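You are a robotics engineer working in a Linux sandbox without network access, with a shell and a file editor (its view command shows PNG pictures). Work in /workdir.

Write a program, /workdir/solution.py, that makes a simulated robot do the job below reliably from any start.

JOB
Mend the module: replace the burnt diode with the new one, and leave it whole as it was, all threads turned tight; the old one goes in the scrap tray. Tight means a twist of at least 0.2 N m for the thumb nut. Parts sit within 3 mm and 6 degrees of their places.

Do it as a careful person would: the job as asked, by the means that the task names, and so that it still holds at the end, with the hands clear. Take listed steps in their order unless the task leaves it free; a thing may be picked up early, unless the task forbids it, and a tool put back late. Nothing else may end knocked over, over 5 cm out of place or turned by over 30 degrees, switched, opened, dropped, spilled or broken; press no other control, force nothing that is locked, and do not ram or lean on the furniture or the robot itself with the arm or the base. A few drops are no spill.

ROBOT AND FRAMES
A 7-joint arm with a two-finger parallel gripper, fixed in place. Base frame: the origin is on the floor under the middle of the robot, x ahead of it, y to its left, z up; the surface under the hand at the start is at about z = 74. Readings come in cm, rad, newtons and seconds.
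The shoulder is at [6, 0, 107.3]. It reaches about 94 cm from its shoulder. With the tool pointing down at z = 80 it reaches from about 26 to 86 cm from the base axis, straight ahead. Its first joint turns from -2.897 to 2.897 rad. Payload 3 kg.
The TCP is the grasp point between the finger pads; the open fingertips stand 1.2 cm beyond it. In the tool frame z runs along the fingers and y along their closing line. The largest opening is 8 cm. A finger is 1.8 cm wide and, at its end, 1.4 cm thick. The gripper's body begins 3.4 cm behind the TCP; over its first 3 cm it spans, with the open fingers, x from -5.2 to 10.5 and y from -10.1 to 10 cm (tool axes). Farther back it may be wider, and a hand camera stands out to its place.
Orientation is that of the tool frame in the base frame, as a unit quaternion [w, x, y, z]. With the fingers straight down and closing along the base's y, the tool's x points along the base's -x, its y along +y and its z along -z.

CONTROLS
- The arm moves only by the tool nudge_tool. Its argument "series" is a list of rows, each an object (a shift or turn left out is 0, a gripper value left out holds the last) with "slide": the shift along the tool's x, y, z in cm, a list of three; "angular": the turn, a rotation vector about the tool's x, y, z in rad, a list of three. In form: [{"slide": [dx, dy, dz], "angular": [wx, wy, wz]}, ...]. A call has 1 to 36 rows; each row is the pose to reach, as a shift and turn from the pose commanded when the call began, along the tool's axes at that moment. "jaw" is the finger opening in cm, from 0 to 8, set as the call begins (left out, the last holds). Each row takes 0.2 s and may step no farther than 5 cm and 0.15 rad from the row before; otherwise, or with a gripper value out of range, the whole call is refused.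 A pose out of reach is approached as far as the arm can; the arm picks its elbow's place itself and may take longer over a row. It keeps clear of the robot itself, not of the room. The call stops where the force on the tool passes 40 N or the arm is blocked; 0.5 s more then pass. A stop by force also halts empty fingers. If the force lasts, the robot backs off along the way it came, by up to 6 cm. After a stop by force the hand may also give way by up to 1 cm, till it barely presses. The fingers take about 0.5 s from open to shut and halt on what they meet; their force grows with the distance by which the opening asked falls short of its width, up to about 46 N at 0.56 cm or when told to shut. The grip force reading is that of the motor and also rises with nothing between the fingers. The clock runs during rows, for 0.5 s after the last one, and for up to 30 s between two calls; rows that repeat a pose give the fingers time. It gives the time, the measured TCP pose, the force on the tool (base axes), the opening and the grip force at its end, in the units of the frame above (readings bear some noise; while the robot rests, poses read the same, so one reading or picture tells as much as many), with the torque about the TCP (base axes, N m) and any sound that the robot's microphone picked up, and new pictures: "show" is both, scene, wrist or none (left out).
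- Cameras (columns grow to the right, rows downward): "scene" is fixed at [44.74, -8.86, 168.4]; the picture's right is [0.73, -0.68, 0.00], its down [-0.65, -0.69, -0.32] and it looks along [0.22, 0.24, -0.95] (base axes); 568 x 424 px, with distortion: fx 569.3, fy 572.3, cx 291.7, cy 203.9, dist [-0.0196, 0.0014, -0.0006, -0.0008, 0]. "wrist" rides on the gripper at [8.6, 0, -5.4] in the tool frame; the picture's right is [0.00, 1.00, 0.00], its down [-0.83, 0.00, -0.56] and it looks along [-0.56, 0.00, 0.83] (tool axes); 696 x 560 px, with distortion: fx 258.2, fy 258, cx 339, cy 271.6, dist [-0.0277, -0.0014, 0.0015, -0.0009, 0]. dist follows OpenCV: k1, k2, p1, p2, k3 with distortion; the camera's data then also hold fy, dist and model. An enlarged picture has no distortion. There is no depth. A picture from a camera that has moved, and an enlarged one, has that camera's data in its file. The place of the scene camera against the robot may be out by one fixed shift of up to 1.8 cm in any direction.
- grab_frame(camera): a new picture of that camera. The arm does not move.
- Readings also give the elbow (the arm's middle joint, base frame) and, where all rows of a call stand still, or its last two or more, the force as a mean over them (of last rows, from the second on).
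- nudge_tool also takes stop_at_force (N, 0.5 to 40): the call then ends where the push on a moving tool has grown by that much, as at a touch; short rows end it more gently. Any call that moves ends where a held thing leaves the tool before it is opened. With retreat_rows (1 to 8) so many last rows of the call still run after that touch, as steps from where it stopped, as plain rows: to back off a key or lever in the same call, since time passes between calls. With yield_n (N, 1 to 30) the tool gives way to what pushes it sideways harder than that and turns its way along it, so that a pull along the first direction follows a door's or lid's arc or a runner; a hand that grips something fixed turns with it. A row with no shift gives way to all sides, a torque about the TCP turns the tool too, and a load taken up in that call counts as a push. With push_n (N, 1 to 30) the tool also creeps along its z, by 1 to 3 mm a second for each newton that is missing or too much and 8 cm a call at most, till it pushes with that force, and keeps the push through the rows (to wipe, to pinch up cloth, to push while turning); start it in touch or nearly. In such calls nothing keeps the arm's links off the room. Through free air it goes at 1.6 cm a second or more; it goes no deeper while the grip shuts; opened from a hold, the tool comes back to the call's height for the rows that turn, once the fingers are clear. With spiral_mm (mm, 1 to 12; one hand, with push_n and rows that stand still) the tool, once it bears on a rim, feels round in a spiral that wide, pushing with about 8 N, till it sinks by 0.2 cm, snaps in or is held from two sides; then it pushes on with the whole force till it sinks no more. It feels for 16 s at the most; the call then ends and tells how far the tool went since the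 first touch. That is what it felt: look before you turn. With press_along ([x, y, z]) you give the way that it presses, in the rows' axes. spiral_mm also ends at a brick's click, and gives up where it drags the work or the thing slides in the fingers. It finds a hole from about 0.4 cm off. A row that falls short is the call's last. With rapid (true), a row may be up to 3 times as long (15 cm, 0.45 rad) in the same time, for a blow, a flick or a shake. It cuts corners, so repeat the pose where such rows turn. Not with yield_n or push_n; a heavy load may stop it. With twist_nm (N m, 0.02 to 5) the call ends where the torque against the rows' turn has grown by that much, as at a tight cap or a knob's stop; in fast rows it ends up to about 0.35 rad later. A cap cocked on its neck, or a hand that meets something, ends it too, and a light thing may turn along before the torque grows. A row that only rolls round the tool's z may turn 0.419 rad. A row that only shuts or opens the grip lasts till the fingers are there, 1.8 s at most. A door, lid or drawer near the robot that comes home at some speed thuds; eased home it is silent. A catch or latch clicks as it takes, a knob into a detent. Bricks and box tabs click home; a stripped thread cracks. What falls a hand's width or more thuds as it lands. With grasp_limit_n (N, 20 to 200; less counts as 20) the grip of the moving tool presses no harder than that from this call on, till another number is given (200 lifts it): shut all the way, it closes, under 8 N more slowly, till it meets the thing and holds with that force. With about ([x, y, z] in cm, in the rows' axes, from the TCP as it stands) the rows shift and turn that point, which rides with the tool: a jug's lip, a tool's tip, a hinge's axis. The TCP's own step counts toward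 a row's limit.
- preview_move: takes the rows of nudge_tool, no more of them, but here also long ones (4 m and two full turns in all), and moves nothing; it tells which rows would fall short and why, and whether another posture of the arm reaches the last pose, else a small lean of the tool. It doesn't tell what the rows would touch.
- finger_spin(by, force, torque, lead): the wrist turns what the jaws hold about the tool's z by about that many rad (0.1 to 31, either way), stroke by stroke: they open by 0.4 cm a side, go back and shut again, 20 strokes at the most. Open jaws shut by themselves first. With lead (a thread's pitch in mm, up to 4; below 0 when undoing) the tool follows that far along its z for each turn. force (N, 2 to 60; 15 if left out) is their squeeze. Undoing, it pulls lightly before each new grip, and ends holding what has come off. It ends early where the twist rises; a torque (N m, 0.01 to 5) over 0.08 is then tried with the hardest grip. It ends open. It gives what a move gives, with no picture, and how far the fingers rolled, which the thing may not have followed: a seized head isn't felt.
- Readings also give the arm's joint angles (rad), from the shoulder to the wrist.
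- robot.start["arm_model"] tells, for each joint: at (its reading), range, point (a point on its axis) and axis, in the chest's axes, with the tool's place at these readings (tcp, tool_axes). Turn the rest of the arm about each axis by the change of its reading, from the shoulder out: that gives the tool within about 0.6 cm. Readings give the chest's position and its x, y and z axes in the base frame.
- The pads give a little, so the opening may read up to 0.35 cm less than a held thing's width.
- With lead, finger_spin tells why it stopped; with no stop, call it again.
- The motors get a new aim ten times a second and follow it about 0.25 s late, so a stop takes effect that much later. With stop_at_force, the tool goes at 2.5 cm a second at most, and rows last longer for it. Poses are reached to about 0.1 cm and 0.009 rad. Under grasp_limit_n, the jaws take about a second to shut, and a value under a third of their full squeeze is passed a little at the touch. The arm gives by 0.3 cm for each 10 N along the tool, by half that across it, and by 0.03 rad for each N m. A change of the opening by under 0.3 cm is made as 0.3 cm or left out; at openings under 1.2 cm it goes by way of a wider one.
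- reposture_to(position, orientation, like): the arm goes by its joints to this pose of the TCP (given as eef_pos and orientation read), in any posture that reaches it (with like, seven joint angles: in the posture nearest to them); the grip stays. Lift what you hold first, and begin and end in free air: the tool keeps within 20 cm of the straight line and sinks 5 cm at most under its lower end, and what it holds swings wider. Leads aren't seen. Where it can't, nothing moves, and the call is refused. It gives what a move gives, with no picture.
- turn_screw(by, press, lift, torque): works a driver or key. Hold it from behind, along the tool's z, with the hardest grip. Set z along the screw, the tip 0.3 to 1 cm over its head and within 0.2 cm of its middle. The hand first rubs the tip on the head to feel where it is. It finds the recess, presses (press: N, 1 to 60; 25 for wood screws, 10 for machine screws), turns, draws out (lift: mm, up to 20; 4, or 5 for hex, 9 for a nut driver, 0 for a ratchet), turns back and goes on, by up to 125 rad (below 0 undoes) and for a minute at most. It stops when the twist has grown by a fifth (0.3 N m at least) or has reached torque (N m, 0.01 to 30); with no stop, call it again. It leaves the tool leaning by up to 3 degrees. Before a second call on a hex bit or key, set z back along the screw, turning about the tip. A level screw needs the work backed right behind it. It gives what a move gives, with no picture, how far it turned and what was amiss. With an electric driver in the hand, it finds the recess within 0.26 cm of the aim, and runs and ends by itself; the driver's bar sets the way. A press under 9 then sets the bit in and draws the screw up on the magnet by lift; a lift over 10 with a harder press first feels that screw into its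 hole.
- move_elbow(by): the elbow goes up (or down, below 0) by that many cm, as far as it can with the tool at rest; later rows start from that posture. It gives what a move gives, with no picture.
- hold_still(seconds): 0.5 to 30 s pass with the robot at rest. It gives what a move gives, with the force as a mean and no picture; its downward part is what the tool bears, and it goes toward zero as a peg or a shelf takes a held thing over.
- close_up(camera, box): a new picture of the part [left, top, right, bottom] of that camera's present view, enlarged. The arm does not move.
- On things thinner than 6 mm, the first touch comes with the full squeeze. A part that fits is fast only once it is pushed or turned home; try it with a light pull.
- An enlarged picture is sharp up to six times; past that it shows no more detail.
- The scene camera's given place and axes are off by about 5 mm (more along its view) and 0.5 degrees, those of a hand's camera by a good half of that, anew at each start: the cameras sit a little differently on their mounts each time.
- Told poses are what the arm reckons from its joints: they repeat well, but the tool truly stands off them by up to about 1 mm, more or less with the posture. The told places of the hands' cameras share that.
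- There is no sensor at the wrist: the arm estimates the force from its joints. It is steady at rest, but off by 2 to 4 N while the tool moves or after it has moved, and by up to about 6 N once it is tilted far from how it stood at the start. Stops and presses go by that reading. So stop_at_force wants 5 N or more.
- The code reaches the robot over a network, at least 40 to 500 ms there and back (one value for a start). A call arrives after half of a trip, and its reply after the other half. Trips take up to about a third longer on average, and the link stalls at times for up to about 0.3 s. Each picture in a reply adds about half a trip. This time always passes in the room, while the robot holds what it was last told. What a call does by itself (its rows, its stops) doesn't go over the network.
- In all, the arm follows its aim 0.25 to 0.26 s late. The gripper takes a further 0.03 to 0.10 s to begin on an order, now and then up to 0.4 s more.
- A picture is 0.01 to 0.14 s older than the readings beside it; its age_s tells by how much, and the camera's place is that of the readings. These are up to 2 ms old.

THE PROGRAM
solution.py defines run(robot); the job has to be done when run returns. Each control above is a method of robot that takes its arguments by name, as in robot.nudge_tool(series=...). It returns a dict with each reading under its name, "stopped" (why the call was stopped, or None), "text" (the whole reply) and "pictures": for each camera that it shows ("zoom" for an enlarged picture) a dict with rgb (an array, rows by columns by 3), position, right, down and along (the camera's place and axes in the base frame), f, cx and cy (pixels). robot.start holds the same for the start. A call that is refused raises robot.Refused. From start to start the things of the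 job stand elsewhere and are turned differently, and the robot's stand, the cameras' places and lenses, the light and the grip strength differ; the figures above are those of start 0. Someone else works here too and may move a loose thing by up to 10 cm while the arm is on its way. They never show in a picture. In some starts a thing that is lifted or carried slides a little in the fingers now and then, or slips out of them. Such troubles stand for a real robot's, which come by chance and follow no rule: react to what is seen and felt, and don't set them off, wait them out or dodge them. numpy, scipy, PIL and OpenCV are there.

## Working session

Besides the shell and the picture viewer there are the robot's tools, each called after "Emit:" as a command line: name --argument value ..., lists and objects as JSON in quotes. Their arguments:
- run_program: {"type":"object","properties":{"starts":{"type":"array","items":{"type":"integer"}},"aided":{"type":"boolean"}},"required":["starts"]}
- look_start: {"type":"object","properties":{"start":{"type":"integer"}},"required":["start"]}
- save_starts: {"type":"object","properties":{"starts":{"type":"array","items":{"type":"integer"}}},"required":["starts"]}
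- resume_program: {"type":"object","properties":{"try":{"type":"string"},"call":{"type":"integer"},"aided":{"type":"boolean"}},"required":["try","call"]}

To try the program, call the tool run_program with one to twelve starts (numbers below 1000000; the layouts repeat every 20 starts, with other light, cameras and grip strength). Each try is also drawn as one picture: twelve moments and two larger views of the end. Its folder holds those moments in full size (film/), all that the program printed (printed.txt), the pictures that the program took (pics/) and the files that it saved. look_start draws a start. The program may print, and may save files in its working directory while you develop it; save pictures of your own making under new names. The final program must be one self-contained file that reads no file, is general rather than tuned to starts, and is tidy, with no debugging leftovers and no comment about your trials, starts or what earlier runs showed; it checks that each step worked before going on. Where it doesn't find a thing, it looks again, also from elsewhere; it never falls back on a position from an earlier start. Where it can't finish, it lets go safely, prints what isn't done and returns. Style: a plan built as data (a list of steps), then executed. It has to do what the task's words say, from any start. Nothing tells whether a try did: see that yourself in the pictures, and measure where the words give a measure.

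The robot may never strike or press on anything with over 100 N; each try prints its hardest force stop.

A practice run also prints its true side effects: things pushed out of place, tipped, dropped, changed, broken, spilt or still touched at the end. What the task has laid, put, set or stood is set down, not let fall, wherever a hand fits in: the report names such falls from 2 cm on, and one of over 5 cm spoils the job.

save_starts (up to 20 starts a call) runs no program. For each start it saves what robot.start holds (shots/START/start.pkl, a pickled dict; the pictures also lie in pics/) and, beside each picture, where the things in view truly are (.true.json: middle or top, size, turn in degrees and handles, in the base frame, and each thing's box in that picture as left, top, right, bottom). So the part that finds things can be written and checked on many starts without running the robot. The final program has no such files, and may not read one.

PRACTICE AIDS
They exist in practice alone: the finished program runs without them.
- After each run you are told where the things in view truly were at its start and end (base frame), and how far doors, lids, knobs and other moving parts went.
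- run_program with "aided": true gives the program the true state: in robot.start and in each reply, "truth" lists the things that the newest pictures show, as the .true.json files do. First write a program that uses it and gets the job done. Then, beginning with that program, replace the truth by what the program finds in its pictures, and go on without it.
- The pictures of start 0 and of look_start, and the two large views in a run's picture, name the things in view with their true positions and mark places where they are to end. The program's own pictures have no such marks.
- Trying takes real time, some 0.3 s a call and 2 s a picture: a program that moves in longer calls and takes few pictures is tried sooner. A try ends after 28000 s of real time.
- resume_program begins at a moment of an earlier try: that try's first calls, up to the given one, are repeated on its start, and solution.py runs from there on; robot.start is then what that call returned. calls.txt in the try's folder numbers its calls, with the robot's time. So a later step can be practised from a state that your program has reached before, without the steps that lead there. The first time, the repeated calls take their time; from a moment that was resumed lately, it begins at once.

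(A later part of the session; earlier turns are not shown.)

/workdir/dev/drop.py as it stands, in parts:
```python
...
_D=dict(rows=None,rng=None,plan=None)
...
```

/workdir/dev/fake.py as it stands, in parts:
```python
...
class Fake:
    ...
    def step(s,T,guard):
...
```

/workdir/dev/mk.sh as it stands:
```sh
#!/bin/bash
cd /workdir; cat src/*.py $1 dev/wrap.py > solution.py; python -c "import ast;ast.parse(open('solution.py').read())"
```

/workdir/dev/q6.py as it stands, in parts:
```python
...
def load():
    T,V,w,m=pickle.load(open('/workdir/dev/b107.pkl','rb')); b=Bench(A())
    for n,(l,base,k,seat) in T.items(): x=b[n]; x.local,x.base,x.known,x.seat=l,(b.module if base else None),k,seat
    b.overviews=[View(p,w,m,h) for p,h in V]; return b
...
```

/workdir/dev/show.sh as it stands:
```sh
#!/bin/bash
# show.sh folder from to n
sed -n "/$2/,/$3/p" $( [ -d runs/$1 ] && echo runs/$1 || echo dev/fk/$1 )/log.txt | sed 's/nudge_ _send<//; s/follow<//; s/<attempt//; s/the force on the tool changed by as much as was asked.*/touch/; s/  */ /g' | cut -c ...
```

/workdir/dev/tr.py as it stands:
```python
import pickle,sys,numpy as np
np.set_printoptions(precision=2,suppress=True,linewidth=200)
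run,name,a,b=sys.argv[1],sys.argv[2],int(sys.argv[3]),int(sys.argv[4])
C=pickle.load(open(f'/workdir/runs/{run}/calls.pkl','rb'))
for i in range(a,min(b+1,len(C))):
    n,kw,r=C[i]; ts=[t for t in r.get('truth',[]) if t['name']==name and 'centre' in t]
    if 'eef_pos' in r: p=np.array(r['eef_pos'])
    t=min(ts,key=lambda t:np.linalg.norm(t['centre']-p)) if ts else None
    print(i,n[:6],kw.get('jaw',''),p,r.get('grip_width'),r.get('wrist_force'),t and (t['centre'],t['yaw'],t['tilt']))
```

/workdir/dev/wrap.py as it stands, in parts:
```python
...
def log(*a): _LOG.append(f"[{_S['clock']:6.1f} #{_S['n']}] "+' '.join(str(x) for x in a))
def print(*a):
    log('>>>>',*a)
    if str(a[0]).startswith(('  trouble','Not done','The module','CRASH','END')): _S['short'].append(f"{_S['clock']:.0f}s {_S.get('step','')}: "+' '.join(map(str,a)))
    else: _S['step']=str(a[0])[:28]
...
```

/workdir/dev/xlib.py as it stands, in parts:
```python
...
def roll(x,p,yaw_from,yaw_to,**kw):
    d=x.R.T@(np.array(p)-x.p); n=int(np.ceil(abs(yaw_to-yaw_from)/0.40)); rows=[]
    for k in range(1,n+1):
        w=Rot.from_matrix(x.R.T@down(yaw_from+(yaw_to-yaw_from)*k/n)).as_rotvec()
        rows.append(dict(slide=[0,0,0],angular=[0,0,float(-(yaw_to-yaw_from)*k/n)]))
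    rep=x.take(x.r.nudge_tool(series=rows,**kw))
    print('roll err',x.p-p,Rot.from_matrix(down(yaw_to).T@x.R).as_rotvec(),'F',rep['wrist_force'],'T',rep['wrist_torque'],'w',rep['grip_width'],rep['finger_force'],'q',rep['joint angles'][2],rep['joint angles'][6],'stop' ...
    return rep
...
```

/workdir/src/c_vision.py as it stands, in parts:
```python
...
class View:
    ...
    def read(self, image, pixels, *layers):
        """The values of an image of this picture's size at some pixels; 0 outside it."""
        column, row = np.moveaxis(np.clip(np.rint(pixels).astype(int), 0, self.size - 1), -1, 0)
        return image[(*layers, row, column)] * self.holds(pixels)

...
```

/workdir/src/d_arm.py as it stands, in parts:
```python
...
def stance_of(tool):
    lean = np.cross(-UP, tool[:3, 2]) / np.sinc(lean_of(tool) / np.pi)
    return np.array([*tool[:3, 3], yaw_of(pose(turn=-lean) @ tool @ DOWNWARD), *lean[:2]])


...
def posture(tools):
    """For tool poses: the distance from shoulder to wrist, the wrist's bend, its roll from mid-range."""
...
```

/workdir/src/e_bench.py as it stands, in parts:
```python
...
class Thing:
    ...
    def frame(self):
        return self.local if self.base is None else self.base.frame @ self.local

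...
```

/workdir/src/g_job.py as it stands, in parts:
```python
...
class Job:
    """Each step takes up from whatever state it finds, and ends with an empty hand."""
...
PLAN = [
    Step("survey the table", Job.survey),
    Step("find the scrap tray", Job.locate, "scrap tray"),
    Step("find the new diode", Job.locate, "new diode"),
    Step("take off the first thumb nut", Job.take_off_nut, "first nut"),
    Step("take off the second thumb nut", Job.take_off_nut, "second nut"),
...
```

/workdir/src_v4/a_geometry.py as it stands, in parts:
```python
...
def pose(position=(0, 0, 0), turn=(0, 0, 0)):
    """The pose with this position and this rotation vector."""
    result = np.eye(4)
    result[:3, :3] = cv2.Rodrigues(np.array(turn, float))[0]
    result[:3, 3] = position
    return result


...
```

```bash
cd /workdir; dev/show.sh 023_start117 "plug in the new" "put the heat sink back" 70 190 | grep -v "travel\|colours" | tail -42
```

```text
[ 366.4 #153] move 2 {} [13.85 78.71 80.77] F [2.8, 0.4, 3.2] w 2.5 0.1 q7 -2.751
[ 369.6 #154] feel 13 {'stop_at_force': 6.0} [13.88 78.7 76.81] F [3.1, -0.4, 2.9] w 2.5 0.0 q7 -2.758
[ 370.9 #155] set_jaw<seize 2 {'jaw': 0} [13.89 78.7 76.82] F [3.2, -0.5, 2.9] w 1.09 39.5 q7 -2.766
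[ 370.9 #155] put new diode seize<pick<bring hand [13.91 78.79 74. 0. -0.19 79.84] err [0.01 0.09 0.05] yaw -0.2 tilt 0
[ 372.7 #156] lift 6 {} [13.88 78.73 78.83] F [1.1, -1.0, 0.2] w 1.09 40.4 q7 -2.763
[ 377.8 #158] fit fit_simplest<check_in_hand<hover pic [39] share 0.72 change [-0.15 0.01 -0. 0. 1.36 -0.01] 0.0s
[ 377.8 #158] fit fit_simplest<check_in_hand<hover pic [39] share 0.94 change [-0.19 -0.08 0.03 0. 1.36 -0.07] 0.0s
[ 377.8 #158] fit fit_simplest<check_in_hand<hover pic [39] share 0.97 change [-0.2 -0.08 0.03 0. 1.35 -0.12] 0.0s
[ 377.8 #158] put new diode check_in_hand<hover<bring hand [ 36.5 64.38 82.8 -0.5 -1.46 -43.5 ] err [-0.03 0.11 -0.05] yaw 0.5 tilt 0
[ 377.8 #159] fit confirm_module<seat<fit pic [40] share 0.88 change [ 0.04 0.02 0. 0. 0. -0.17] 0.0s
[ 379.3 #160] move 2 {} [36.53 64.09 85.65] F [2.0, 0.1, 4.1] w 1.09 39.7 q7 -0.97
[ 383.4 #161] feel 25 {'stop_at_force': 6.0} [36.56 64.07 78.82] F [0.2, 0.8, 5.0] w 1.09 40.0 q7 -0.948 stopped in row 17: touch
[ 384.9 #162] feel 10 {'stop_at_force': 6.0} [36.52 64.12 78.67] F [0.0, -0.4, 6.2] w 1.09 39.9 q7 -0.946 stopped in row 4: touch
[ 386.4 #163] feel 10 {'stop_at_force': 6.0} [36.48 64.12 78.52] F [0.4, 0.6, 4.3] w 1.09 40.2 q7 -0.946 stopped in row 5: touch
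[ 403.6 #164] nudge_ press_down<seat<fit 10 {'press_along': [-0.06347635258419439, -0.0024094819613782806, 0.9979804342066456], 'push_n': 24, 'spiral_mm': 3} [36.54 64.1 78.35] F [4.4, -1.6,
[ 403.6 #165] fit fit_simplest<check_in_hand<seat pic [41] share 0.75 change [-0.01 -0. -0.01 -0. -0.27 -0.07] 0.0s
[ 403.6 #165] fit fit_simplest<check_in_hand<seat pic [41] share 0.78 change [-0.15 -0.01 -0.29 -0. -6.36 0.31] 0.0s
[ 403.6 #165] fit fit_simplest<check_in_hand<seat pic [41] share 0.72 change [ 0.78 -0.04 -0.46 -0. 3.96 -0.04] 0.0s
[ 403.6 #165] put new diode check_in_hand<seat<fit hand [ 36.49 64.26 75.5 0.06 0.32 -43.34] err [-0. 0.15 -0.05] yaw 0.7 tilt 1
[ 403.6 #165] >>>> trouble: the new diode does not go home
[ 405.8 #166] lift 6 {} [36.23 64.05 79.86] F [2.1, 1.2, -0.6] w 1.09 40.2 q7 -0.946 MISS [-0.31 -0.05 -0.49]
[ 405.8 #167] fit fit_simplest<check_in_hand<recover pic [42] share 0.97 change [-0. -0.01 0.01 0. -0.1 -0.09] 0.0s
[ 405.8 #167] fit fit_simplest<check_in_hand<recover pic [42] share 0.95 change [-0.01 -0.01 0.01 0. -0.12 -0.28] 0.0s
[ 405.8 #167] fit fit_simplest<check_in_hand<recover pic [42] share 0.93 change [-0.01 -0.01 0.01 0. -0.12 -0.36] 0.0s
[ 405.8 #167] put new diode check_in_hand<recover hand [ 36.17 64.22 77. 0.12 0.76 -43.97] err [-0.01 0.11 -0.05] yaw 0.0 tilt 2
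[ 408.3 #169] fit inspect<recover pic [43] share 0.88 change [-0.13 -0.06 0. 0. 0. -0.11] 0.1s
[ 408.3 #169] put module inspect<recover [ 36.36 64.16 74. 0. 0. -44.13] err [0.06 0.06 0.05] yaw -0.1 tilt 0
[ 409.8 #171] fit fit_simplest<check_in_hand<hover pic [44] share 0.96 change [-0.01 -0.01 -0.01 -0. 0.47 -0.01] 0.0s
[ 409.8 #171] fit fit_simplest<check_in_hand<hover pic [44] share 0.95 change [-0.01 -0.01 -0.01 -0. 0.49 0.13] 0.0s
[ 409.8 #171] fit fit_simplest<check_in_hand<hover pic [44] share 0.96 change [-0.01 -0.01 -0.01 0. 0.49 0.27] 0.0s
[ 409.8 #171] put new diode check_in_hand<hover<bring hand [ 36.26 64.14 82.64 -0.16 -0.39 -44.47] err [-0.05 0.14 -0.01] yaw 0.5 tilt 1
[ 409.8 #172] fit confirm_module<seat<fit pic [45] share 0.88 change [ 0.03 0.02 0. 0. 0. -0.07] 0.1s
[ 411.3 #173] move 2 {} [36.29 63.95 85.5 ] F [2.4, 2.5, 1.6] w 1.09 40.4 q7 -0.958
[ 415.6 #174] feel 25 {'stop_at_force': 6.0} [36.34 64.05 78.63] F [1.0, 0.5, 4.4] w 1.09 40.1 q7 -0.935 stopped in row 18: touch
[ 417.2 #175] feel 10 {'stop_at_force': 6.0} [36.34 64.05 78.65] F [0.9, -0.1, 4.1] w 1.09 39.5 q7 -0.935 stopped in row 4: touch
[ 420.7 #176] nudge_ press_down<seat<fit 10 {'press_along': [-0.05565542000857339, 0.00125899154776965, 0.9984492421570322], 'push_n': 24, 'spiral_mm': 3} [36.32 64.06 77.94] F [0.0, -1.4, 5
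[ 421.9 #177] set_jaw<let_go 2 {'jaw': np.float64(2.5)} [36.31 64.03 77.84] F [0.5, 0.1, 1.9] w 2.5 0.2 q7 -0.932
[ 424.1 #178] move 8 {} [36.38 64.07 81.85] F [2.3, -1.3, 1.0] w 2.5 0.1 q7 -0.946
[ 426.2 #180] fit inspect<inspect_twice<sits_right pic [46] share 0.86 change [-0.02 -0.02 0. 0. 0. 0.01] 0.1s
[ 426.2 #180] put module inspect<inspect_twice<sits_right [ 36.34 64.14 74. 0. 0. -44.12] err [0.04 0.04 0.05] yaw -0.1 tilt 0
[ 430.1 #182] fit sits_right<verify<fit pic [46, 47] share 0.95 change [ 0.05 0.11 -0. 2.54 -0.54 -0.46] 0.1s
[ 430.1 #182] >>>> put the heat sink back
```

```bash
cd /workdir/dev; export OMP_NUM_THREADS=1 OPENBLAS_NUM_THREADS=1; grep -c vantage ../src/f_eyes.py; python w1.py > w1.out; awk -F'|' '{split($2,a," "); if(a[1]<0.62) print}' w1.out; echo; awk -F'|' '{split($3,a," "); if(a[3]>5) print $3}' w1.out | sort -r | head -5;  awk -F'|' '{split($2,a," "); if(a[3]>4) print $2}' w1.out | sort -r | head -5
```

```text
2
 1002 aim [-14.   2.] tool [ 32. -27.  31.] sh [ 22. -59.] | 0.38  0.20 4 [0.93 0.93 0.91] | 0.66  0.53 1 
 1068 aim [11.  7.] tool [ 6. -1. 33.] sh [ 23. -50.] | 0.38  0.27 2 [0.89 0.88 0.86] | 0.80  0.74 1 

 0.43  0.34 6 
 0.41  0.31 7 
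 0.23  0.34 82 
 0.18  0.31 87 
 0.09  0.26 85 
 0.94  0.51 5 [0.81 0.81 0.81] 
```

```bash
cd /workdir; for r in 116 122 124; do echo == $r; grep -A14 "trouble" runs/023_start$r/log.txt | grep "put \|trouble" | sed 's/  */ /g' | cut -c1-170; grep -A60 "trouble" runs/023_start$r/log.txt | grep "note<" | sed 's/  */ /g' | cut -c1-170; done; python dev/tr.py 2>&1 | head -5
```

```text
== 116
[ 147.8 #53] >>>> trouble: it slipped out of the fingers
[ 147.8 #53] put first nut lose<recover<attempt [ 46.28 44.81 78.32 0.25 0. -179.35] err [ 0.48 -0.89 3.77] yaw -175.4 tilt 0
[ 169.1 #63] put first nut note<_identify<find [ 45.82 45.74 74.6 0. -0. -169.95] err [0.02 0.04 0.05] yaw -166.0 tilt 0
== 122
[ 329.1 #87] >>>> trouble: it slipped out of the fingers
[ 329.1 #87] put second nut lose<recover<attempt [ 42.78 46.32 78.92 -0.11 -0.32 -144.41] err [ 0.18 -0.27 4.37] yaw 146.6 tilt 0
[ 742.0 #286] >>>> trouble: it slipped out of the fingers
[ 742.0 #286] put first nut lose<recover<attempt [ 27.46 56.55 76.6 0.1 0.1 131.33] err [-0.14 0.15 2.05] yaw -14.7 tilt 0
[ 348.5 #97] put second nut note<_identify<find [ 42.58 46.84 74.6 -0. -0. -134.16] err [-0.02 0.24 0.05] yaw 156.8 tilt 0
[ 759.6 #296] put first nut note<_identify<find [ 27.54 56.59 74.6 -0. -0. 126.93] err [-0.06 0.19 0.05] yaw -19.1 tilt 0
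== 124
[ 476.4 #210] >>>> trouble: it slipped out of the fingers
[ 476.4 #210] put lid lose<recover<attempt [ 48.39 35.39 76.06 0. 0.15 -134.35] err [0.1 0.09 2.06] yaw -0.4 tilt 0
[ 495.9 #220] put lid note<_identify<find [ 48.33 35.4 74. 0. 0. -134.36] err [0.03 0.1 0. ] yaw -0.4 tilt 0
Traceback (most recent call last):
  File "/workdir/dev/tr.py", line 3, in <module>
    run,name,a,b=sys.argv[1],sys.argv[2],int(sys.argv[3]),int(sys.argv[4])
                 ~~~~~~~~^^^
IndexError: list index out of range
```

```bash
cd /workdir; cat dev/drop.py > dev/e11.py; cat >> dev/e11.py <<'EOF'
_carry=carry_out
def carry_out(job,step,troubles):
    if _D['plan'] is None:
        r=np.random.default_rng(int(abs(job.arm.frame[0,3]*1000+job.eyes.white['wrist'][0]*100)))
        steps=[s.words for s in PLAN if s.thing and s.action is not Job.locate]
        _D['plan']={w:int(r.integers(4,26)) for w in r.choice(steps,3,replace=False)}
        print('END plan',{k[:22]:v for k,v in _D['plan'].items()})
    _D['rows']=_D['plan'].get(step.words)
    return _carry(job,step,troubles)
EOF
dev/mk.sh dev/e11.py; tail -n +1 dev/e11.py | head -20
```

```text
# ---- practice only: lets carried things fall
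import os as _os, pickle as _pk
_D=dict(rows=None,rng=None,plan=None)
_follow=Arm.follow
def _dfollow(self,tools,**options):
    if self.carrying and _D['rows'] is not None and not options:
        if _D['rows']<len(tools):
            k=_D['rows']; _D['rows']=None
            if k: _follow(self,tools[:k])
            self.carrying=False; log('!!!! DROP',_S['job'].bench.held.name,self.frame[:3,3])
            _follow(self,[self.aim]*2,jaw=min(8,self.opening+1.5)); _follow(self,tools[k:k+2]); raise Trouble('induced drop')
        _D['rows']-=len(tools)
    return _follow(self,tools,**options)
Arm.follow=_dfollow
_carry=carry_out
def carry_out(job,step,troubles):
    if _D['plan'] is None:
        r=np.random.default_rng(int(abs(job.arm.frame[0,3]*1000+job.eyes.white['wrist'][0]*100)))
        steps=[s.words for s in PLAN if s.thing and s.action is not Job.locate]
```

Emit:
run_program --starts '[118,126,127,128,129,130,131,132,133,134]' --aided true

```text
start 118: the program ran to its end; ended at 1107 s after 392 calls; force stops 0; side effects: none; picture: runs/028_start118/film.png
truly, at the start (base frame, cm): upturned module middle [32.2, 44.3, 77.1], turned -51.0 degrees; diode box lid middle [32.2, 44.3, 77.8], turned -51.0 degrees; diode middle [30.0, 79.6, 75.3], turned -70.0 degrees; thumb nut middle [29.0, 48.2, 80.1], turned -51.0 degrees; thumb nut middle [35.3, 40.5, 80.1], turned -51.0 degrees; scrap tray top [53.7, 29.4, 74.4], turned -45.0 degrees; scrap tray middle [53.7, 29.4, 75.4], turned -45.0 degrees
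truly, at the end (base frame, cm): upturned module middle [32.2, 44.1, 77.1], turned -50.0 degrees; diode box lid middle [32.2, 44.2, 77.8], turned -50.0 degrees; thumb nut middle [28.9, 47.9, 80.1], turned 105.0 degrees; thumb nut middle [35.4, 40.2, 80.1], turned 89.0 degrees; burnt diode middle [54.4, 29.9, 75.0], turned 135.0 degrees; scrap tray top [53.8, 29.4, 74.4], turned -45.0 degrees; scrap tray middle [53.8, 29.4, 75.4], turned -45.0 degrees; diode holder middle [19.8, 66.2, 74.8], turned -45.0 degrees
0s survey the table: END plan {'take off the second th': 14, 'put the burnt diode in': 17, 'put the heat sink back': 22}
369s take off the second thumb nu:   trouble: induced drop
529s put the burnt diode in the s:   trouble: induced drop
674s put the heat sink back:   trouble: it slipped out of the fingers
724s put the heat sink back:   trouble: induced drop
1103s screw the first thumb nut on: The module is mended.
1107s screw the first thumb nut on: END cpu 46s

start 126: the program ran to its end; ended at 1108 s after 407 calls; force stops 0; side effects: none; picture: runs/028_start126/film.png
truly, at the start (base frame, cm): upturned module middle [43.0, 57.3, 77.1], turned -47.0 degrees; diode box lid middle [43.0, 57.3, 77.8], turned -47.0 degrees; diode middle [24.2, 80.4, 75.3], turned 157.0 degrees; thumb nut middle [39.5, 61.0, 80.1], turned -47.0 degrees; thumb nut middle [46.4, 53.7, 80.1], turned -47.0 degrees; scrap tray top [64.3, 40.0, 74.4], turned -45.0 degrees
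truly, at the end (base frame, cm): upturned module middle [42.6, 57.2, 77.1], turned -47.0 degrees; diode box lid middle [42.7, 57.2, 77.8], turned -47.0 degrees; thumb nut middle [39.2, 60.9, 80.1], turned -175.0 degrees; thumb nut middle [46.0, 53.5, 80.1], turned 115.0 degrees; burnt diode middle [63.8, 39.8, 75.0], turned -89.0 degrees; scrap tray top [64.4, 40.1, 74.4], turned -45.0 degrees; scrap tray middle [64.4, 40.1, 75.4], turned -45.0 degrees; diode holder middle [30.4, 76.8, 74.8], turned -45.0 degrees
0s survey the table: END plan {'screw the second thumb': 6, 'put the burnt diode in': 5, 'take off the first thu': 20}
153s take off the first thumb nut:   trouble: induced drop
418s put the burnt diode in the s:   trouble: induced drop
680s screw the second thumb nut o:   trouble: induced drop
869s screw the first thumb nut on:   trouble: the arm was held up on its way
885s screw the first thumb nut on:   trouble: the arm was held up on its way
1103s screw the first thumb nut on: The module is mended.
1107s screw the first thumb nut on: END cpu 58s

start 127: the program ran to its end; ended at 761 s after 230 calls; force stops 0; side effects: none; picture: runs/028_start127/film.png
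truly, at the start (base frame, cm): upturned module middle [61.2, 19.4, 77.1], turned -92.0 degrees; diode box lid middle [61.2, 19.4, 77.8], turned -92.0 degrees; diode middle [78.2, 51.6, 75.3], turned -159.0 degrees; thumb nut middle [61.3, 24.4, 80.1], turned -92.0 degrees; thumb nut middle [61.0, 14.4, 80.1], turned -92.0 degrees; scrap tray top [63.8, -7.2, 74.4], turned -90.0 degrees; scrap tray middle [63.8, -7.2, 75.4], turned -90.0 degrees
truly, at the end (base frame, cm): upturned module middle [59.4, 19.1, 77.1], turned -77.0 degrees; diode box lid middle [56.1, 48.0, 75.6], turned -78.0 degrees; diode middle [58.8, 21.7, 76.5], turned -77.0 degrees; diode middle [77.6, 53.0, 74.6], turned -159.0 degrees; diode middle [60.1, 16.4, 76.5], turned -77.0 degrees; thumb nut middle [51.8, 27.3, 75.3], turned 120.0 degrees; thumb nut middle [58.6, 8.0, 75.3], turned 166.0 degrees; burnt diode middle [63.6, -7.7, 75.7], turned -136.0 degrees; scrap tray top [63.8, -7.2, 74.4], turned -90.0 degrees; scrap tray middle [63.8, -7.2, 75.4], turned -90.0 degrees; diode holder middle [65.8, 42.8, 74.8], turned -90.0 degrees; leaflet middle [88.2, 18.0, 87.3], turned -84.0 degrees
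0s survey the table: END plan {'plug in the new diode': 4, 'take off the first thu': 20, 'put the lid back': 23}
126s take off the first thumb nut:   trouble: induced drop
708s plug in the new diode:   trouble: induced drop
732s plug in the new diode:   trouble: the fingers can't get at the new diode
738s plug in the new diode:   trouble: the fingers can't get at the new diode
743s plug in the new diode:   trouble: the fingers can't get at the new diode
749s plug in the new diode:   trouble: the fingers can't get at the new diode
754s plug in the new diode:   trouble: the fingers can't get at the new diode
758s plug in the new diode: Not done: plug in the new diode; put the heat sink back; put the lid back; screw the second thumb nut on tight; screw the first thumb nut on tight
761s plug in the new diode: END cpu 26s

start 128: the program ran to its end; ended at 831 s after 365 calls; force stops 0; side effects: none; picture: runs/028_start128/film.png
truly, at the start (base frame, cm): upturned module middle [31.2, 49.5, 77.1], turned -52.0 degrees; diode box lid middle [31.2, 49.5, 77.8], turned -52.0 degrees; diode middle [37.6, 68.7, 75.3], turned 134.0 degrees; thumb nut middle [28.1, 53.4, 80.1], turned -52.0 degrees; thumb nut middle [34.3, 45.5, 80.1], turned -52.0 degrees; scrap tray top [53.7, 36.5, 74.4], turned -45.0 degrees; scrap tray middle [53.7, 36.5, 75.4], turned -45.0 degrees
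truly, at the end (base frame, cm): upturned module middle [31.4, 49.4, 77.1], turned -52.0 degrees; diode box lid middle [31.4, 49.4, 77.8], turned -53.0 degrees; thumb nut middle [28.3, 53.4, 80.1], turned 86.0 degrees; thumb nut middle [34.4, 45.5, 80.1], turned 62.0 degrees; burnt diode middle [53.8, 35.4, 75.0], turned -46.0 degrees; scrap tray top [54.3, 36.1, 74.4], turned -46.0 degrees; scrap tray middle [54.3, 36.1, 75.4], turned -46.0 degrees; diode holder middle [19.8, 73.3, 74.8], turned -45.0 degrees
0s survey the table: END plan {'put the burnt diode in': 7, 'screw the first thumb ': 10, 'put the lid back': 22}
322s put the burnt diode in the s:   trouble: induced drop
503s put the lid back:   trouble: induced drop
690s screw the first thumb nut on:   trouble: induced drop
828s screw the first thumb nut on: The module is mended.
831s screw the first thumb nut on: END cpu 36s

start 129: the program ran to its end; ended at 721 s after 281 calls; force stops 0; side effects: none; picture: runs/028_start129/film.png
truly, at the start (base frame, cm): upturned module middle [41.7, 47.3, 77.1], turned -41.0 degrees; diode box lid middle [41.7, 47.3, 77.8], turned -41.0 degrees; diode middle [26.1, 61.3, 75.3], turned -100.0 degrees; thumb nut middle [37.9, 50.6, 80.1], turned -41.0 degrees; thumb nut middle [45.5, 44.0, 80.1], turned -41.0 degrees; scrap tray top [64.3, 33.0, 74.4], turned -45.0 degrees; diode holder middle [30.4, 69.7, 74.8], turned -45.0 degrees
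truly, at the end (base frame, cm): upturned module middle [41.4, 47.2, 77.1], turned -41.0 degrees; heat sink middle [41.4, 47.2, 78.4], turned -41.0 degrees; diode box lid middle [55.7, 20.8, 75.6], turned -40.0 degrees; diode middle [39.3, 48.9, 76.5], turned -41.0 degrees; diode middle [26.1, 61.3, 75.3], turned -100.0 degrees; diode middle [43.4, 45.4, 76.5], turned -41.0 degrees; thumb nut middle [30.1, 48.4, 75.3], turned -12.0 degrees; thumb nut middle [45.0, 35.8, 75.3], turned 29.0 degrees; burnt diode middle [41.4, 47.2, 76.5], turned -41.0 degrees; scrap tray top [64.3, 33.0, 74.4], turned -45.0 degrees; scrap tray middle [64.3, 33.0, 75.4], turned -45.0 degrees; diode holder middle [30.4, 69.7, 74.8], turned -45.0 degrees
0s survey the table: END plan {'screw the second thumb': 14, 'take off the heat sink': 9, 'put the lid back': 15}
316s take off the heat sink:   trouble: induced drop
456s take off the heat sink:   trouble: the heat sink does not stay in one place
594s take off the heat sink:   trouble: the heat sink does not stay in one place
638s take off the heat sink:   trouble: the fingers met something on their way to the heat sink
676s take off the heat sink:   trouble: the fingers met something on their way to the heat sink
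714s take off the heat sink:   trouble: the fingers met something on their way to the heat sink
718s take off the heat sink: Not done: take off the heat sink; look at the diodes; put the burnt diode in the scrap tray; plug in the new diode; put the heat sink back; put the lid back; screw the second thumb nut on tight; screw the first thumb nut on tight
721s take off the heat sink: END cpu 96s

start 130: the program ran to its end; ended at 928 s after 414 calls; force stops 1, the hardest at 40 N; side effects: none; picture: runs/028_start130/film.png
truly, at the start (base frame, cm): upturned module middle [68.3, 18.3, 77.1], turned -88.0 degrees; diode box lid middle [68.3, 18.3, 77.8], turned -88.0 degrees; diode middle [78.5, 47.0, 75.3], turned -4.0 degrees; thumb nut middle [68.1, 23.3, 80.1], turned -88.0 degrees; thumb nut middle [68.5, 13.3, 80.1], turned -88.0 degrees; scrap tray top [68.8, -7.2, 74.4], turned -90.0 degrees
truly, at the end (base frame, cm): upturned module middle [68.7, 18.4, 77.1], turned -88.0 degrees; diode box lid middle [68.8, 18.3, 77.8], turned -88.0 degrees; thumb nut middle [68.5, 23.4, 80.1], turned 44.0 degrees; thumb nut middle [68.9, 13.4, 80.1], turned 66.0 degrees; burnt diode middle [68.9, -8.1, 75.0], turned -179.0 degrees; scrap tray top [68.9, -7.2, 74.4], turned -90.0 degrees; scrap tray middle [68.9, -7.2, 75.4], turned -90.0 degrees; diode holder middle [70.8, 42.8, 74.8], turned -90.0 degrees; leaflet middle [95.9, 25.2, 87.3], turned -88.0 degrees
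0s survey the table: END plan {'screw the first thumb ': 5, 'put the burnt diode in': 10, 'take off the second th': 12}
238s take off the second thumb nu:   trouble: induced drop
370s put the burnt diode in the s:   trouble: induced drop
410s put the burnt diode in the s:   trouble: the fingers missed the burnt diode
449s put the burnt diode in the s:   trouble: the fingers missed the burnt diode
778s screw the first thumb nut on:   trouble: induced drop
924s screw the first thumb nut on: The module is mended.
927s screw the first thumb nut on: END cpu 57s

start 131: the program ran to its end; ended at 836 s after 324 calls; force stops 0; side effects: none; picture: runs/028_start131/film.png
truly, at the start (base frame, cm): upturned module middle [22.9, 55.3, 77.1], turned -47.0 degrees; diode box lid middle [22.9, 55.3, 77.8], turned -47.0 degrees; diode middle [6.4, 67.4, 75.3], turned 141.0 degrees; thumb nut middle [19.5, 58.9, 80.1], turned -47.0 degrees; thumb nut middle [26.3, 51.6, 80.1], turned -47.0 degrees; scrap tray top [43.1, 40.0, 74.4], turned -45.0 degrees
truly, at the end (base frame, cm): upturned module middle [22.6, 55.0, 77.1], turned -47.0 degrees; heat sink middle [22.7, 55.1, 78.4], turned -47.0 degrees; diode box lid middle [22.6, 55.1, 77.8], turned -47.0 degrees; thumb nut middle [24.6, 43.4, 75.3], turned -72.0 degrees; thumb nut middle [7.8, 60.1, 75.3], turned -54.0 degrees; burnt diode middle [41.5, 39.9, 75.0], turned -91.0 degrees; scrap tray top [43.1, 40.0, 74.4], turned -45.0 degrees; diode holder middle [9.2, 76.8, 74.8], turned -45.0 degrees
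0s survey the table: END plan {'put the heat sink back': 12, 'screw the second thumb': 9, 'take off the second th': 24}
256s take off the second thumb nu:   trouble: induced drop
524s put the heat sink back:   trouble: induced drop
677s screw the second thumb nut o:   trouble: induced drop
733s screw the second thumb nut o:   trouble: the arm was held up on its way
748s screw the second thumb nut o:   trouble: the arm was held up on its way
800s screw the second thumb nut o:   trouble: the arm was held up on its way
815s screw the second thumb nut o:   trouble: the arm was held up on its way
828s screw the second thumb nut o:   trouble: it slipped out of the fingers
832s screw the second thumb nut o: Not done: screw the second thumb nut on tight; screw the first thumb nut on tight
836s screw the second thumb nut o: END cpu 62s

start 132: the program ran to its end; ended at 758 s after 275 calls; force stops 0; side effects: none; picture: runs/028_start132/film.png
truly, at the start (base frame, cm): upturned module middle [62.0, 24.6, 77.1], turned -91.0 degrees; diode box lid middle [62.0, 24.6, 77.8], turned -91.0 degrees; diode middle [80.3, 40.9, 75.3], turned -144.0 degrees; thumb nut middle [62.1, 29.6, 80.1], turned -91.0 degrees; thumb nut middle [61.9, 19.6, 80.1], turned -91.0 degrees; scrap tray top [68.8, -2.2, 74.4], turned -90.0 degrees; scrap tray middle [68.8, -2.2, 75.4], turned -90.0 degrees
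truly, at the end (base frame, cm): upturned module middle [62.1, 24.7, 77.1], turned -91.0 degrees; heat sink middle [54.9, 3.0, 74.6], turned 178.0 degrees; diode box lid middle [80.9, 12.8, 75.6], turned -92.0 degrees; diode middle [62.1, 27.4, 76.5], turned -91.0 degrees; diode middle [52.1, 48.8, 74.9], turned 119.0 degrees; diode middle [62.0, 22.0, 76.5], turned -91.0 degrees; thumb nut middle [60.3, 35.7, 75.9], turned 178.0 degrees; thumb nut middle [59.8, 13.3, 75.3], turned -14.0 degrees; burnt diode middle [69.0, -2.3, 75.7], turned -134.0 degrees; scrap tray top [68.9, -2.2, 74.4], turned -90.0 degrees; diode holder middle [70.8, 47.8, 74.8], turned -90.0 degrees
0s survey the table: END plan {'take off the first thu': 9, 'plug in the new diode': 12, 'screw the second thumb': 4}
149s take off the first thumb nut:   trouble: induced drop
470s plug in the new diode:   trouble: induced drop
697s plug in the new diode:   trouble: the arm was held up on its way
709s plug in the new diode:   trouble: the arm was held up on its way
722s plug in the new diode:   trouble: the arm was held up on its way
734s plug in the new diode:   trouble: the arm was held up on its way
737s plug in the new diode:   trouble: the arm was held up
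750s plug in the new diode:   trouble: the arm was held up on its way
754s plug in the new diode: Not done: plug in the new diode; put the heat sink back; put the lid back; screw the second thumb nut on tight; screw the first thumb nut on tight
758s plug in the new diode: END cpu 81s

start 133: the program ran to its end; ended at 813 s after 317 calls; force stops 0; side effects: none; picture: runs/028_start133/film.png
truly, at the start (base frame, cm): upturned module middle [35.4, 49.4, 77.1], turned -48.0 degrees; diode box lid middle [35.4, 49.4, 77.8], turned -48.0 degrees; diode middle [18.6, 74.7, 75.3], turned -13.0 degrees; thumb nut middle [32.0, 53.2, 80.1], turned -48.0 degrees; thumb nut middle [38.7, 45.7, 80.1], turned -48.0 degrees; scrap tray top [57.3, 33.0, 74.4], turned -45.0 degrees; diode holder middle [23.3, 69.7, 74.8], turned -45.0 degrees
truly, at the end (base frame, cm): upturned module middle [36.0, 49.7, 77.1], turned -59.0 degrees; heat sink middle [9.2, 53.2, 74.6], turned -48.0 degrees; diode box lid middle [43.6, 25.5, 75.6], turned -138.0 degrees; diode middle [34.6, 52.0, 76.5], turned -59.0 degrees; diode middle [18.6, 74.7, 75.3], turned -13.0 degrees; diode middle [37.4, 47.3, 76.5], turned -59.0 degrees; thumb nut middle [25.6, 54.5, 75.3], turned -42.0 degrees; thumb nut middle [40.4, 38.8, 75.3], turned 29.0 degrees; burnt diode middle [34.9, 48.9, 76.4], turned -59.0 degrees; scrap tray top [57.3, 33.0, 74.4], turned -45.0 degrees; scrap tray middle [57.3, 33.0, 75.4], turned -45.0 degrees; diode holder middle [23.3, 69.7, 74.8], turned -45.0 degrees; leaflet middle [45.8, 75.6, 87.3], turned -44.0 degrees
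0s survey the table: END plan {'put the burnt diode in': 6, 'put the heat sink back': 20, 'put the lid back': 15}
345s put the burnt diode in the s:   trouble: induced drop
388s put the burnt diode in the s:   trouble: the fingers missed the burnt diode
524s put the burnt diode in the s:   trouble: the burnt diode does not stay in one place
660s put the burnt diode in the s:   trouble: the burnt diode does not stay in one place
756s put the burnt diode in the s:   trouble: the fingers missed the burnt diode
806s put the burnt diode in the s:   trouble: the burnt diode is stuck
810s put the burnt diode in the s: Not done: put the burnt diode in the scrap tray; plug in the new diode; put the heat sink back; put the lid back; screw the second thumb nut on tight; screw the first thumb nut on tight
813s put the burnt diode in the s: END cpu 123s

start 134: the program ran to its end; ended at 924 s after 357 calls; force stops 0; side effects: none; picture: runs/028_start134/film.png
truly, at the start (base frame, cm): upturned module middle [30.8, 65.7, 77.1], turned -44.0 degrees; diode box lid middle [30.8, 65.7, 77.8], turned -44.0 degrees; diode middle [10.5, 75.9, 75.3], turned -71.0 degrees; thumb nut middle [27.2, 69.2, 80.1], turned -44.0 degrees; thumb nut middle [34.4, 62.2, 80.1], turned -44.0 degrees; scrap tray top [53.7, 50.6, 74.4], turned -45.0 degrees
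truly, at the end (base frame, cm): upturned module middle [30.7, 65.7, 77.1], turned -45.0 degrees; heat sink middle [2.4, 76.0, 74.6], turned -45.0 degrees; diode box lid middle [41.3, 42.5, 75.6], turned -134.0 degrees; diode middle [28.8, 67.6, 76.5], turned -45.0 degrees; diode middle [30.8, 66.1, 77.3], turned -40.0 degrees; diode middle [32.6, 63.8, 76.5], turned -45.0 degrees; thumb nut middle [22.8, 64.9, 75.3], turned -36.0 degrees; thumb nut middle [29.2, 58.5, 75.3], turned 141.0 degrees; burnt diode middle [52.3, 50.9, 75.0], turned -89.0 degrees; scrap tray top [53.8, 50.6, 74.4], turned -45.0 degrees; diode holder middle [19.8, 87.4, 74.8], turned -45.0 degrees
0s survey the table: END plan {'screw the first thumb ': 10, 'plug in the new diode': 5, 'take off the heat sink': 10}
145s take off the first thumb nut:   trouble: it slipped out of the fingers
369s take off the heat sink:   trouble: induced drop
503s plug in the new diode:   trouble: induced drop
691s put the heat sink back:   trouble: the heat sink does not go home
727s put the heat sink back:   trouble: the heat sink does not go home
762s put the heat sink back:   trouble: the heat sink does not go home
831s put the heat sink back:   trouble: the heat sink does not go home
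867s put the heat sink back:   trouble: the heat sink does not go home
902s put the heat sink back:   trouble: the heat sink does not go home
920s put the heat sink back: Not done: put the heat sink back; put the lid back; screw the second thumb nut on tight; screw the first thumb nut on tight
924s put the heat sink back: END cpu 60s
```

```bash
cd /workdir; grep "put module\|>>>>" runs/028_start127/log.txt | sed 's/  */ /g' | cut -c1-150 | head -30; grep "finger" runs/028_start127/log.txt | sed 's/  */ /g' | cut -c1-330 | head -12
```

```text
[ 0.0 #0] >>>> survey the table
[ 0.0 #0] >>>> END plan {'plug in the new diode': 4, 'take off the first thu': 20, 'put the lid back': 23}
[ 0.0 #2] put module _set_module<find_module<survey [ 61.47 20.74 74. -0. -0. -91.62] err [0.27 1.34 0.05] yaw 0.4 tilt 0
[ 3.9 #4] put module _set_module<find_module<survey [ 60.81 19.22 74. -0. -0. -91.91] err [-0.39 -0.18 0.05] yaw 0.1 tilt 0
[ 22.2 #18] put module survey<survey<attempt [ 61.07 19.34 74. -0. -0. -92.39] err [-0.13 -0.06 0.05] yaw -0.4 tilt 0
[ 22.2 #18] >>>> find the scrap tray
[ 22.2 #18] >>>> find the new diode
[ 36.3 #26] >>>> take off the first thumb nut
[ 41.5 #28] put module inspect<unscrew<take_off_nut [ 61.07 19.33 74. -0. -0. -92.44] err [-0.13 -0.07 0.05] yaw -0.4 tilt 0
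[ 125.8 #54] >>>> trouble: induced drop
[ 171.6 #77] >>>> take off the second thumb nut
[ 175.5 #79] put module inspect<unscrew<take_off_nut [ 61.04 19.34 74. -0. -0. -92.24] err [-0.06 -0.06 0.05] yaw -0.2 tilt 0
[ 567.7 #123] >>>> take off the lid
[ 569.9 #127] put module _set_module<find_module<inspect [ 59.38 21.45 74. 0. 0. -77.76] err [-0.22 2.35 0.05] yaw -0.8 tilt 0
[ 574.2 #129] put module _set_module<find_module<inspect [ 59.92 18.51 74. 0. 0. -77.75] err [ 0.32 -0.59 0.05] yaw -0.7 tilt 0
[ 578.0 #131] put module inspect<pick<put_aside [ 59.45 19.01 74. 0. 0. -78.09] err [-0.15 -0.09 0.05] yaw -1.1 tilt 0
[ 579.1 #133] put module inspect<pick<put_aside [ 59.48 19.01 74. 0. 0. -78.09] err [-0.12 -0.09 0.05] yaw -1.1 tilt 0
[ 602.7 #144] >>>> look at the heat sink
[ 605.9 #146] put module inspect<inspect_twice<sits_right [ 59.48 19. 74. 0. 0. -77.15] err [-0.12 -0.1 0.05] yaw -0.2 tilt 0
[ 609.6 #148] >>>> take off the heat sink
[ 613.5 #150] put module inspect<pick<put_aside [ 59.5 19.03 74. 0. 0. -77.24] err [-0.1 -0.07 0.05] yaw -0.2 tilt 0
[ 635.4 #161] >>>> look at the diodes
[ 639.0 #163] put module inspect<inspect_twice<read_diodes [ 59.47 19. 74. 0. 0. -77.13] err [-0.13 -0.1 0.05] yaw -0.1 tilt 0
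[ 642.7 #165] >>>> put the burnt diode in the scrap tray
[ 646.5 #167] put module inspect<pick<bring [ 59.48 19. 74. 0. 0. -77.11] err [-0.12 -0.1 0.05] yaw -0.1 tilt 0
[ 685.1 #187] >>>> plug in the new diode
[ 690.2 #189] put module inspect<bring<seat [ 59.34 18.99 74. 0. 0. -77.1 ] err [-0.06 -0.11 0.05] yaw -0.1 tilt 0
[ 708.0 #198] >>>> trouble: induced drop
[ 732.1 #211] put module inspect<bring<seat [ 59.35 18.99 74. 0. 0. -77.12] err [-0.05 -0.11 0.05] yaw -0.1 tilt 0
[ 732.1 #211] >>>> trouble: the fingers can't get at the new diode
[ 117.6 #49] finger spin_fingers<unscrew<take_off_nut 0 {'by': -10, 'force': 30, 'lead': -1.0} [61.24 24.33 82.06] F [-0.2, 0.8, -0.6] w 2.6 26.5 q7 -3.396 fingers rolled: -5.411 strokes: 2 stopped: it has come off its thread and is still held
[ 296.8 #100] finger spin_fingers<unscrew<take_off_nut 0 {'by': -10, 'force': 30, 'lead': -1.0} [60.88 14.39 81.73] F [0.4, 0.9, -0.8] w 3.96 0.1 q7 0.916 fingers rolled: -9.983 strokes: 6
[ 344.6 #102] finger spin_fingers<unscrew<take_off_nut 0 {'by': -10, 'force': 30, 'lead': -1.0} [60.62 14.4 81.95] F [0.4, 1.1, 0.3] w 4.12 0.1 q7 -1.845 fingers rolled: -10.001 strokes: 5
[ 397.7 #105] finger spin_fingers<unscrew<take_off_nut 0 {'by': -10, 'force': 30, 'lead': -1.0} [60.74 14.29 81.88] F [0.5, 1.0, -1.2] w 4.04 0.0 q7 -1.848 fingers rolled: -10.001 strokes: 5
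[ 450.4 #108] finger spin_fingers<unscrew<take_off_nut 0 {'by': -10, 'force': 30, 'lead': -1.0} [60.69 14.3 81.93] F [0.4, 0.2, -0.2] w 4.04 0.1 q7 -1.847 fingers rolled: -10.001 strokes: 5
[ 503.6 #111] finger spin_fingers<unscrew<take_off_nut 0 {'by': -10, 'force': 30, 'lead': -1.0} [60.87 14.46 81.88] F [0.1, 0.8, 0.2] w 3.96 0.1 q7 -1.854 fingers rolled: -10.001 strokes: 5
[ 550.7 #114] finger spin_fingers<unscrew<take_off_nut 0 {'by': -10, 'force': 30, 'lead': -1.0} [60.47 13.99 82.19] F [0.0, 0.1, -0.9] w 2.52 25.3 q7 -3.379 fingers rolled: -8.587 strokes: 6 stopped: it has come off its thread and is still held
[ 732.1 #211] >>>> trouble: the fingers can't get at the new diode
[ 737.7 #215] >>>> trouble: the fingers can't get at the new diode
[ 743.3 #219] >>>> trouble: the fingers can't get at the new diode
[ 748.9 #223] >>>> trouble: the fingers can't get at the new diode
[ 754.5 #227] >>>> trouble: the fingers can't get at the new diode
```

```bash
cd /workdir; cat > dev/hu.py <<'EOF'
import pickle,sys,numpy as np
from dl import *
for run in sys.argv[1:]:
    c=pickle.load(open(f'/workdir/runs/{run}/calls.pkl','rb')); L=open(f'/workdir/runs/{run}/log.txt').read().split('\n')
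    ns=[int(l.split('#')[1].split(']')[0]) for l in L if 'held up' in l]
    for n in ns[:3]:
        nm,kw,r=c[n]; p=c[n-1][2]
        k=n-1
        while 'eef_pos' not in c[k][2]: k-=1
        p=c[k][2]; F=lambda r: pose(r['eef_pos'],Rotation.from_quat(np.roll(r['orientation'],-1)).as_rotvec())
        T=F(p)@pose(kw['series'][-1]['slide'],kw['series'][-1]['angular'])
        print(run,n,len(kw['series']),'from',stance_of(F(p)),np.array(posture(F(p))),p['joint angles'],'\n   aim',stance_of(T),np.array(posture(T)),'\n   got',stance_of(F(r)),np.array(posture(F(r))),r['joint angles'],'\n   ',r['text'].split('\n')[-1][:200])
EOF
cd dev; python hu.py 028_start126 028_start131 028_start132
```

```text
028_start126 325 27 from [33.24  57.62  78.4    0.7    0.395 -0.466] [48.266 -0.015  1.493] [1.73, 0.827, -0.639, 2.129, -0.384, -0.23, 1.079] 
   aim [14.943 66.178 79.09   2.835 -0.288 -0.914] [64.842  1.381 -0.362] 
   got [16.83  65.31  79.36   2.649 -0.224 -0.877] [62.417  1.23  -0.175] [1.833, 0.955, -0.29, 1.477, -0.681, 1.159, -0.607] 
    stopped in row 25: the arm was blocked; the commanded pose is now the measured one
028_start126 330 19 from [42.67  57.35  86.06   2.318  0.003  0.003] [59.246  1.019 -0.533] [0.984, 0.654, 0.019, 1.679, -0.009, 0.806, -1.312] 
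   aim [14.677 66.074 78.907  2.841 -0.281 -0.911] [64.658  1.37  -0.36 ] 
   got [17.87  64.43  79.26   2.795 -0.263 -0.835] [62.129  1.24  -0.356] [1.778, 0.932, -0.246, 1.492, -0.677, 1.171, -0.784] 
    stopped in row 18: the arm was blocked; the commanded pose is now the measured one
028_start131 289 27 from [16.82  50.87  78.42   0.685  0.387 -0.475] [38.19  -0.054  1.885] [2.288, 0.752, -0.686, 2.485, 0.38, -0.272, 0.747] 
   aim [-5.409 63.718 79.098  2.846 -0.279 -0.92 ] [67.725  1.697 -0.178] 
   got [-3.93  62.71  79.11   2.798 -0.27  -0.911] [65.989  1.615 -0.135] [2.107, 1.056, -0.246, 1.269, -0.508, 1.485, -0.663] 
    stopped in row 27: the arm was blocked; the commanded pose is now the measured one
028_start131 294 19 from [22.57  55.05  86.04   2.325  0.001 -0.007] [48.626  0.825 -0.259] [1.412, 0.398, -0.131, 2.131, 0.079, 0.614, -1.096] 
   aim [-5.369 63.725 78.98   2.847 -0.276 -0.92 ] [67.687  1.692 -0.178] 
   got [-3.93  62.92  79.29   2.836 -0.277 -0.896] [66.165  1.623 -0.179] [2.075, 1.052, -0.209, 1.255, -0.525, 1.497, -0.703] 
    stopped in row 19: the arm was blocked; the commanded pose is now the measured one
028_start131 311 27 from [11.06  57.34  78.37   0.725  0.409 -0.458] [43.785  0.104  1.939] [2.36, 0.817, -0.848, 2.279, -0.532, -0.096, 1.611] 
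   aim [-5.365 63.741 79.016  2.844 -0.278 -0.919] [67.715  1.694 -0.176] 
   got [-4.9   63.59  79.     2.797 -0.259 -0.907] [66.953  1.643 -0.124] [2.054, 1.087, -0.164, 1.19, -0.565, 1.531, -0.644] 
    stopped in row 27: the arm was blocked; the commanded pose is now the measured one
028_start132 250 13 from [62.09  24.69  85.99   1.548 -0.001  0.004] [52.579  0.897 -0.349] [-0.094, 0.559, 0.531, 1.962, -0.412, 0.733, -0.866] 
   aim [51.454 49.925 79.761  2.07  -0.767 -0.414] [67.186  1.544 -0.282] 
   got [51.89  48.33  79.84   2.056 -0.752 -0.408] [65.817  1.477 -0.278] [0.806, 1.045, 0.304, 1.241, -0.963, 1.538, -0.648] 
    stopped in row 13: the arm was blocked; the commanded pose is now the measured one
028_start132 255 13 from [62.06  24.71  86.03   1.543 -0.    -0.003] [52.414  0.887 -0.342] [-0.061, 0.543, 0.494, 1.97, -0.382, 0.717, -0.878] 
   aim [51.586 49.98  79.76   2.064 -0.769 -0.415] [67.311  1.549 -0.277] 
   got [52.06  48.22  79.96   2.052 -0.762 -0.406] [65.99   1.491 -0.28 ] [0.838, 1.042, 0.253, 1.236, -0.929, 1.527, -0.661] 
    stopped in row 13: the arm was blocked (hand on something outside); the commanded pose is now the measured one
028_start132 260 13 from [62.14  24.66  85.99   1.545 -0.    -0.003] [52.468  0.887 -0.346] [-0.009, 0.532, 0.44, 1.97, -0.342, 0.707, -0.906] 
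   aim [51.59  49.925 79.732  2.066 -0.768 -0.417] [67.24   1.544 -0.278] 
   got [51.81  48.29  79.87   2.058 -0.758 -0.403] [65.893  1.487 -0.283] [0.864, 1.035, 0.216, 1.243, -0.895, 1.51, -0.672] 
    stopped in row 13: the arm was blocked; the commanded pose is now the measured one
```

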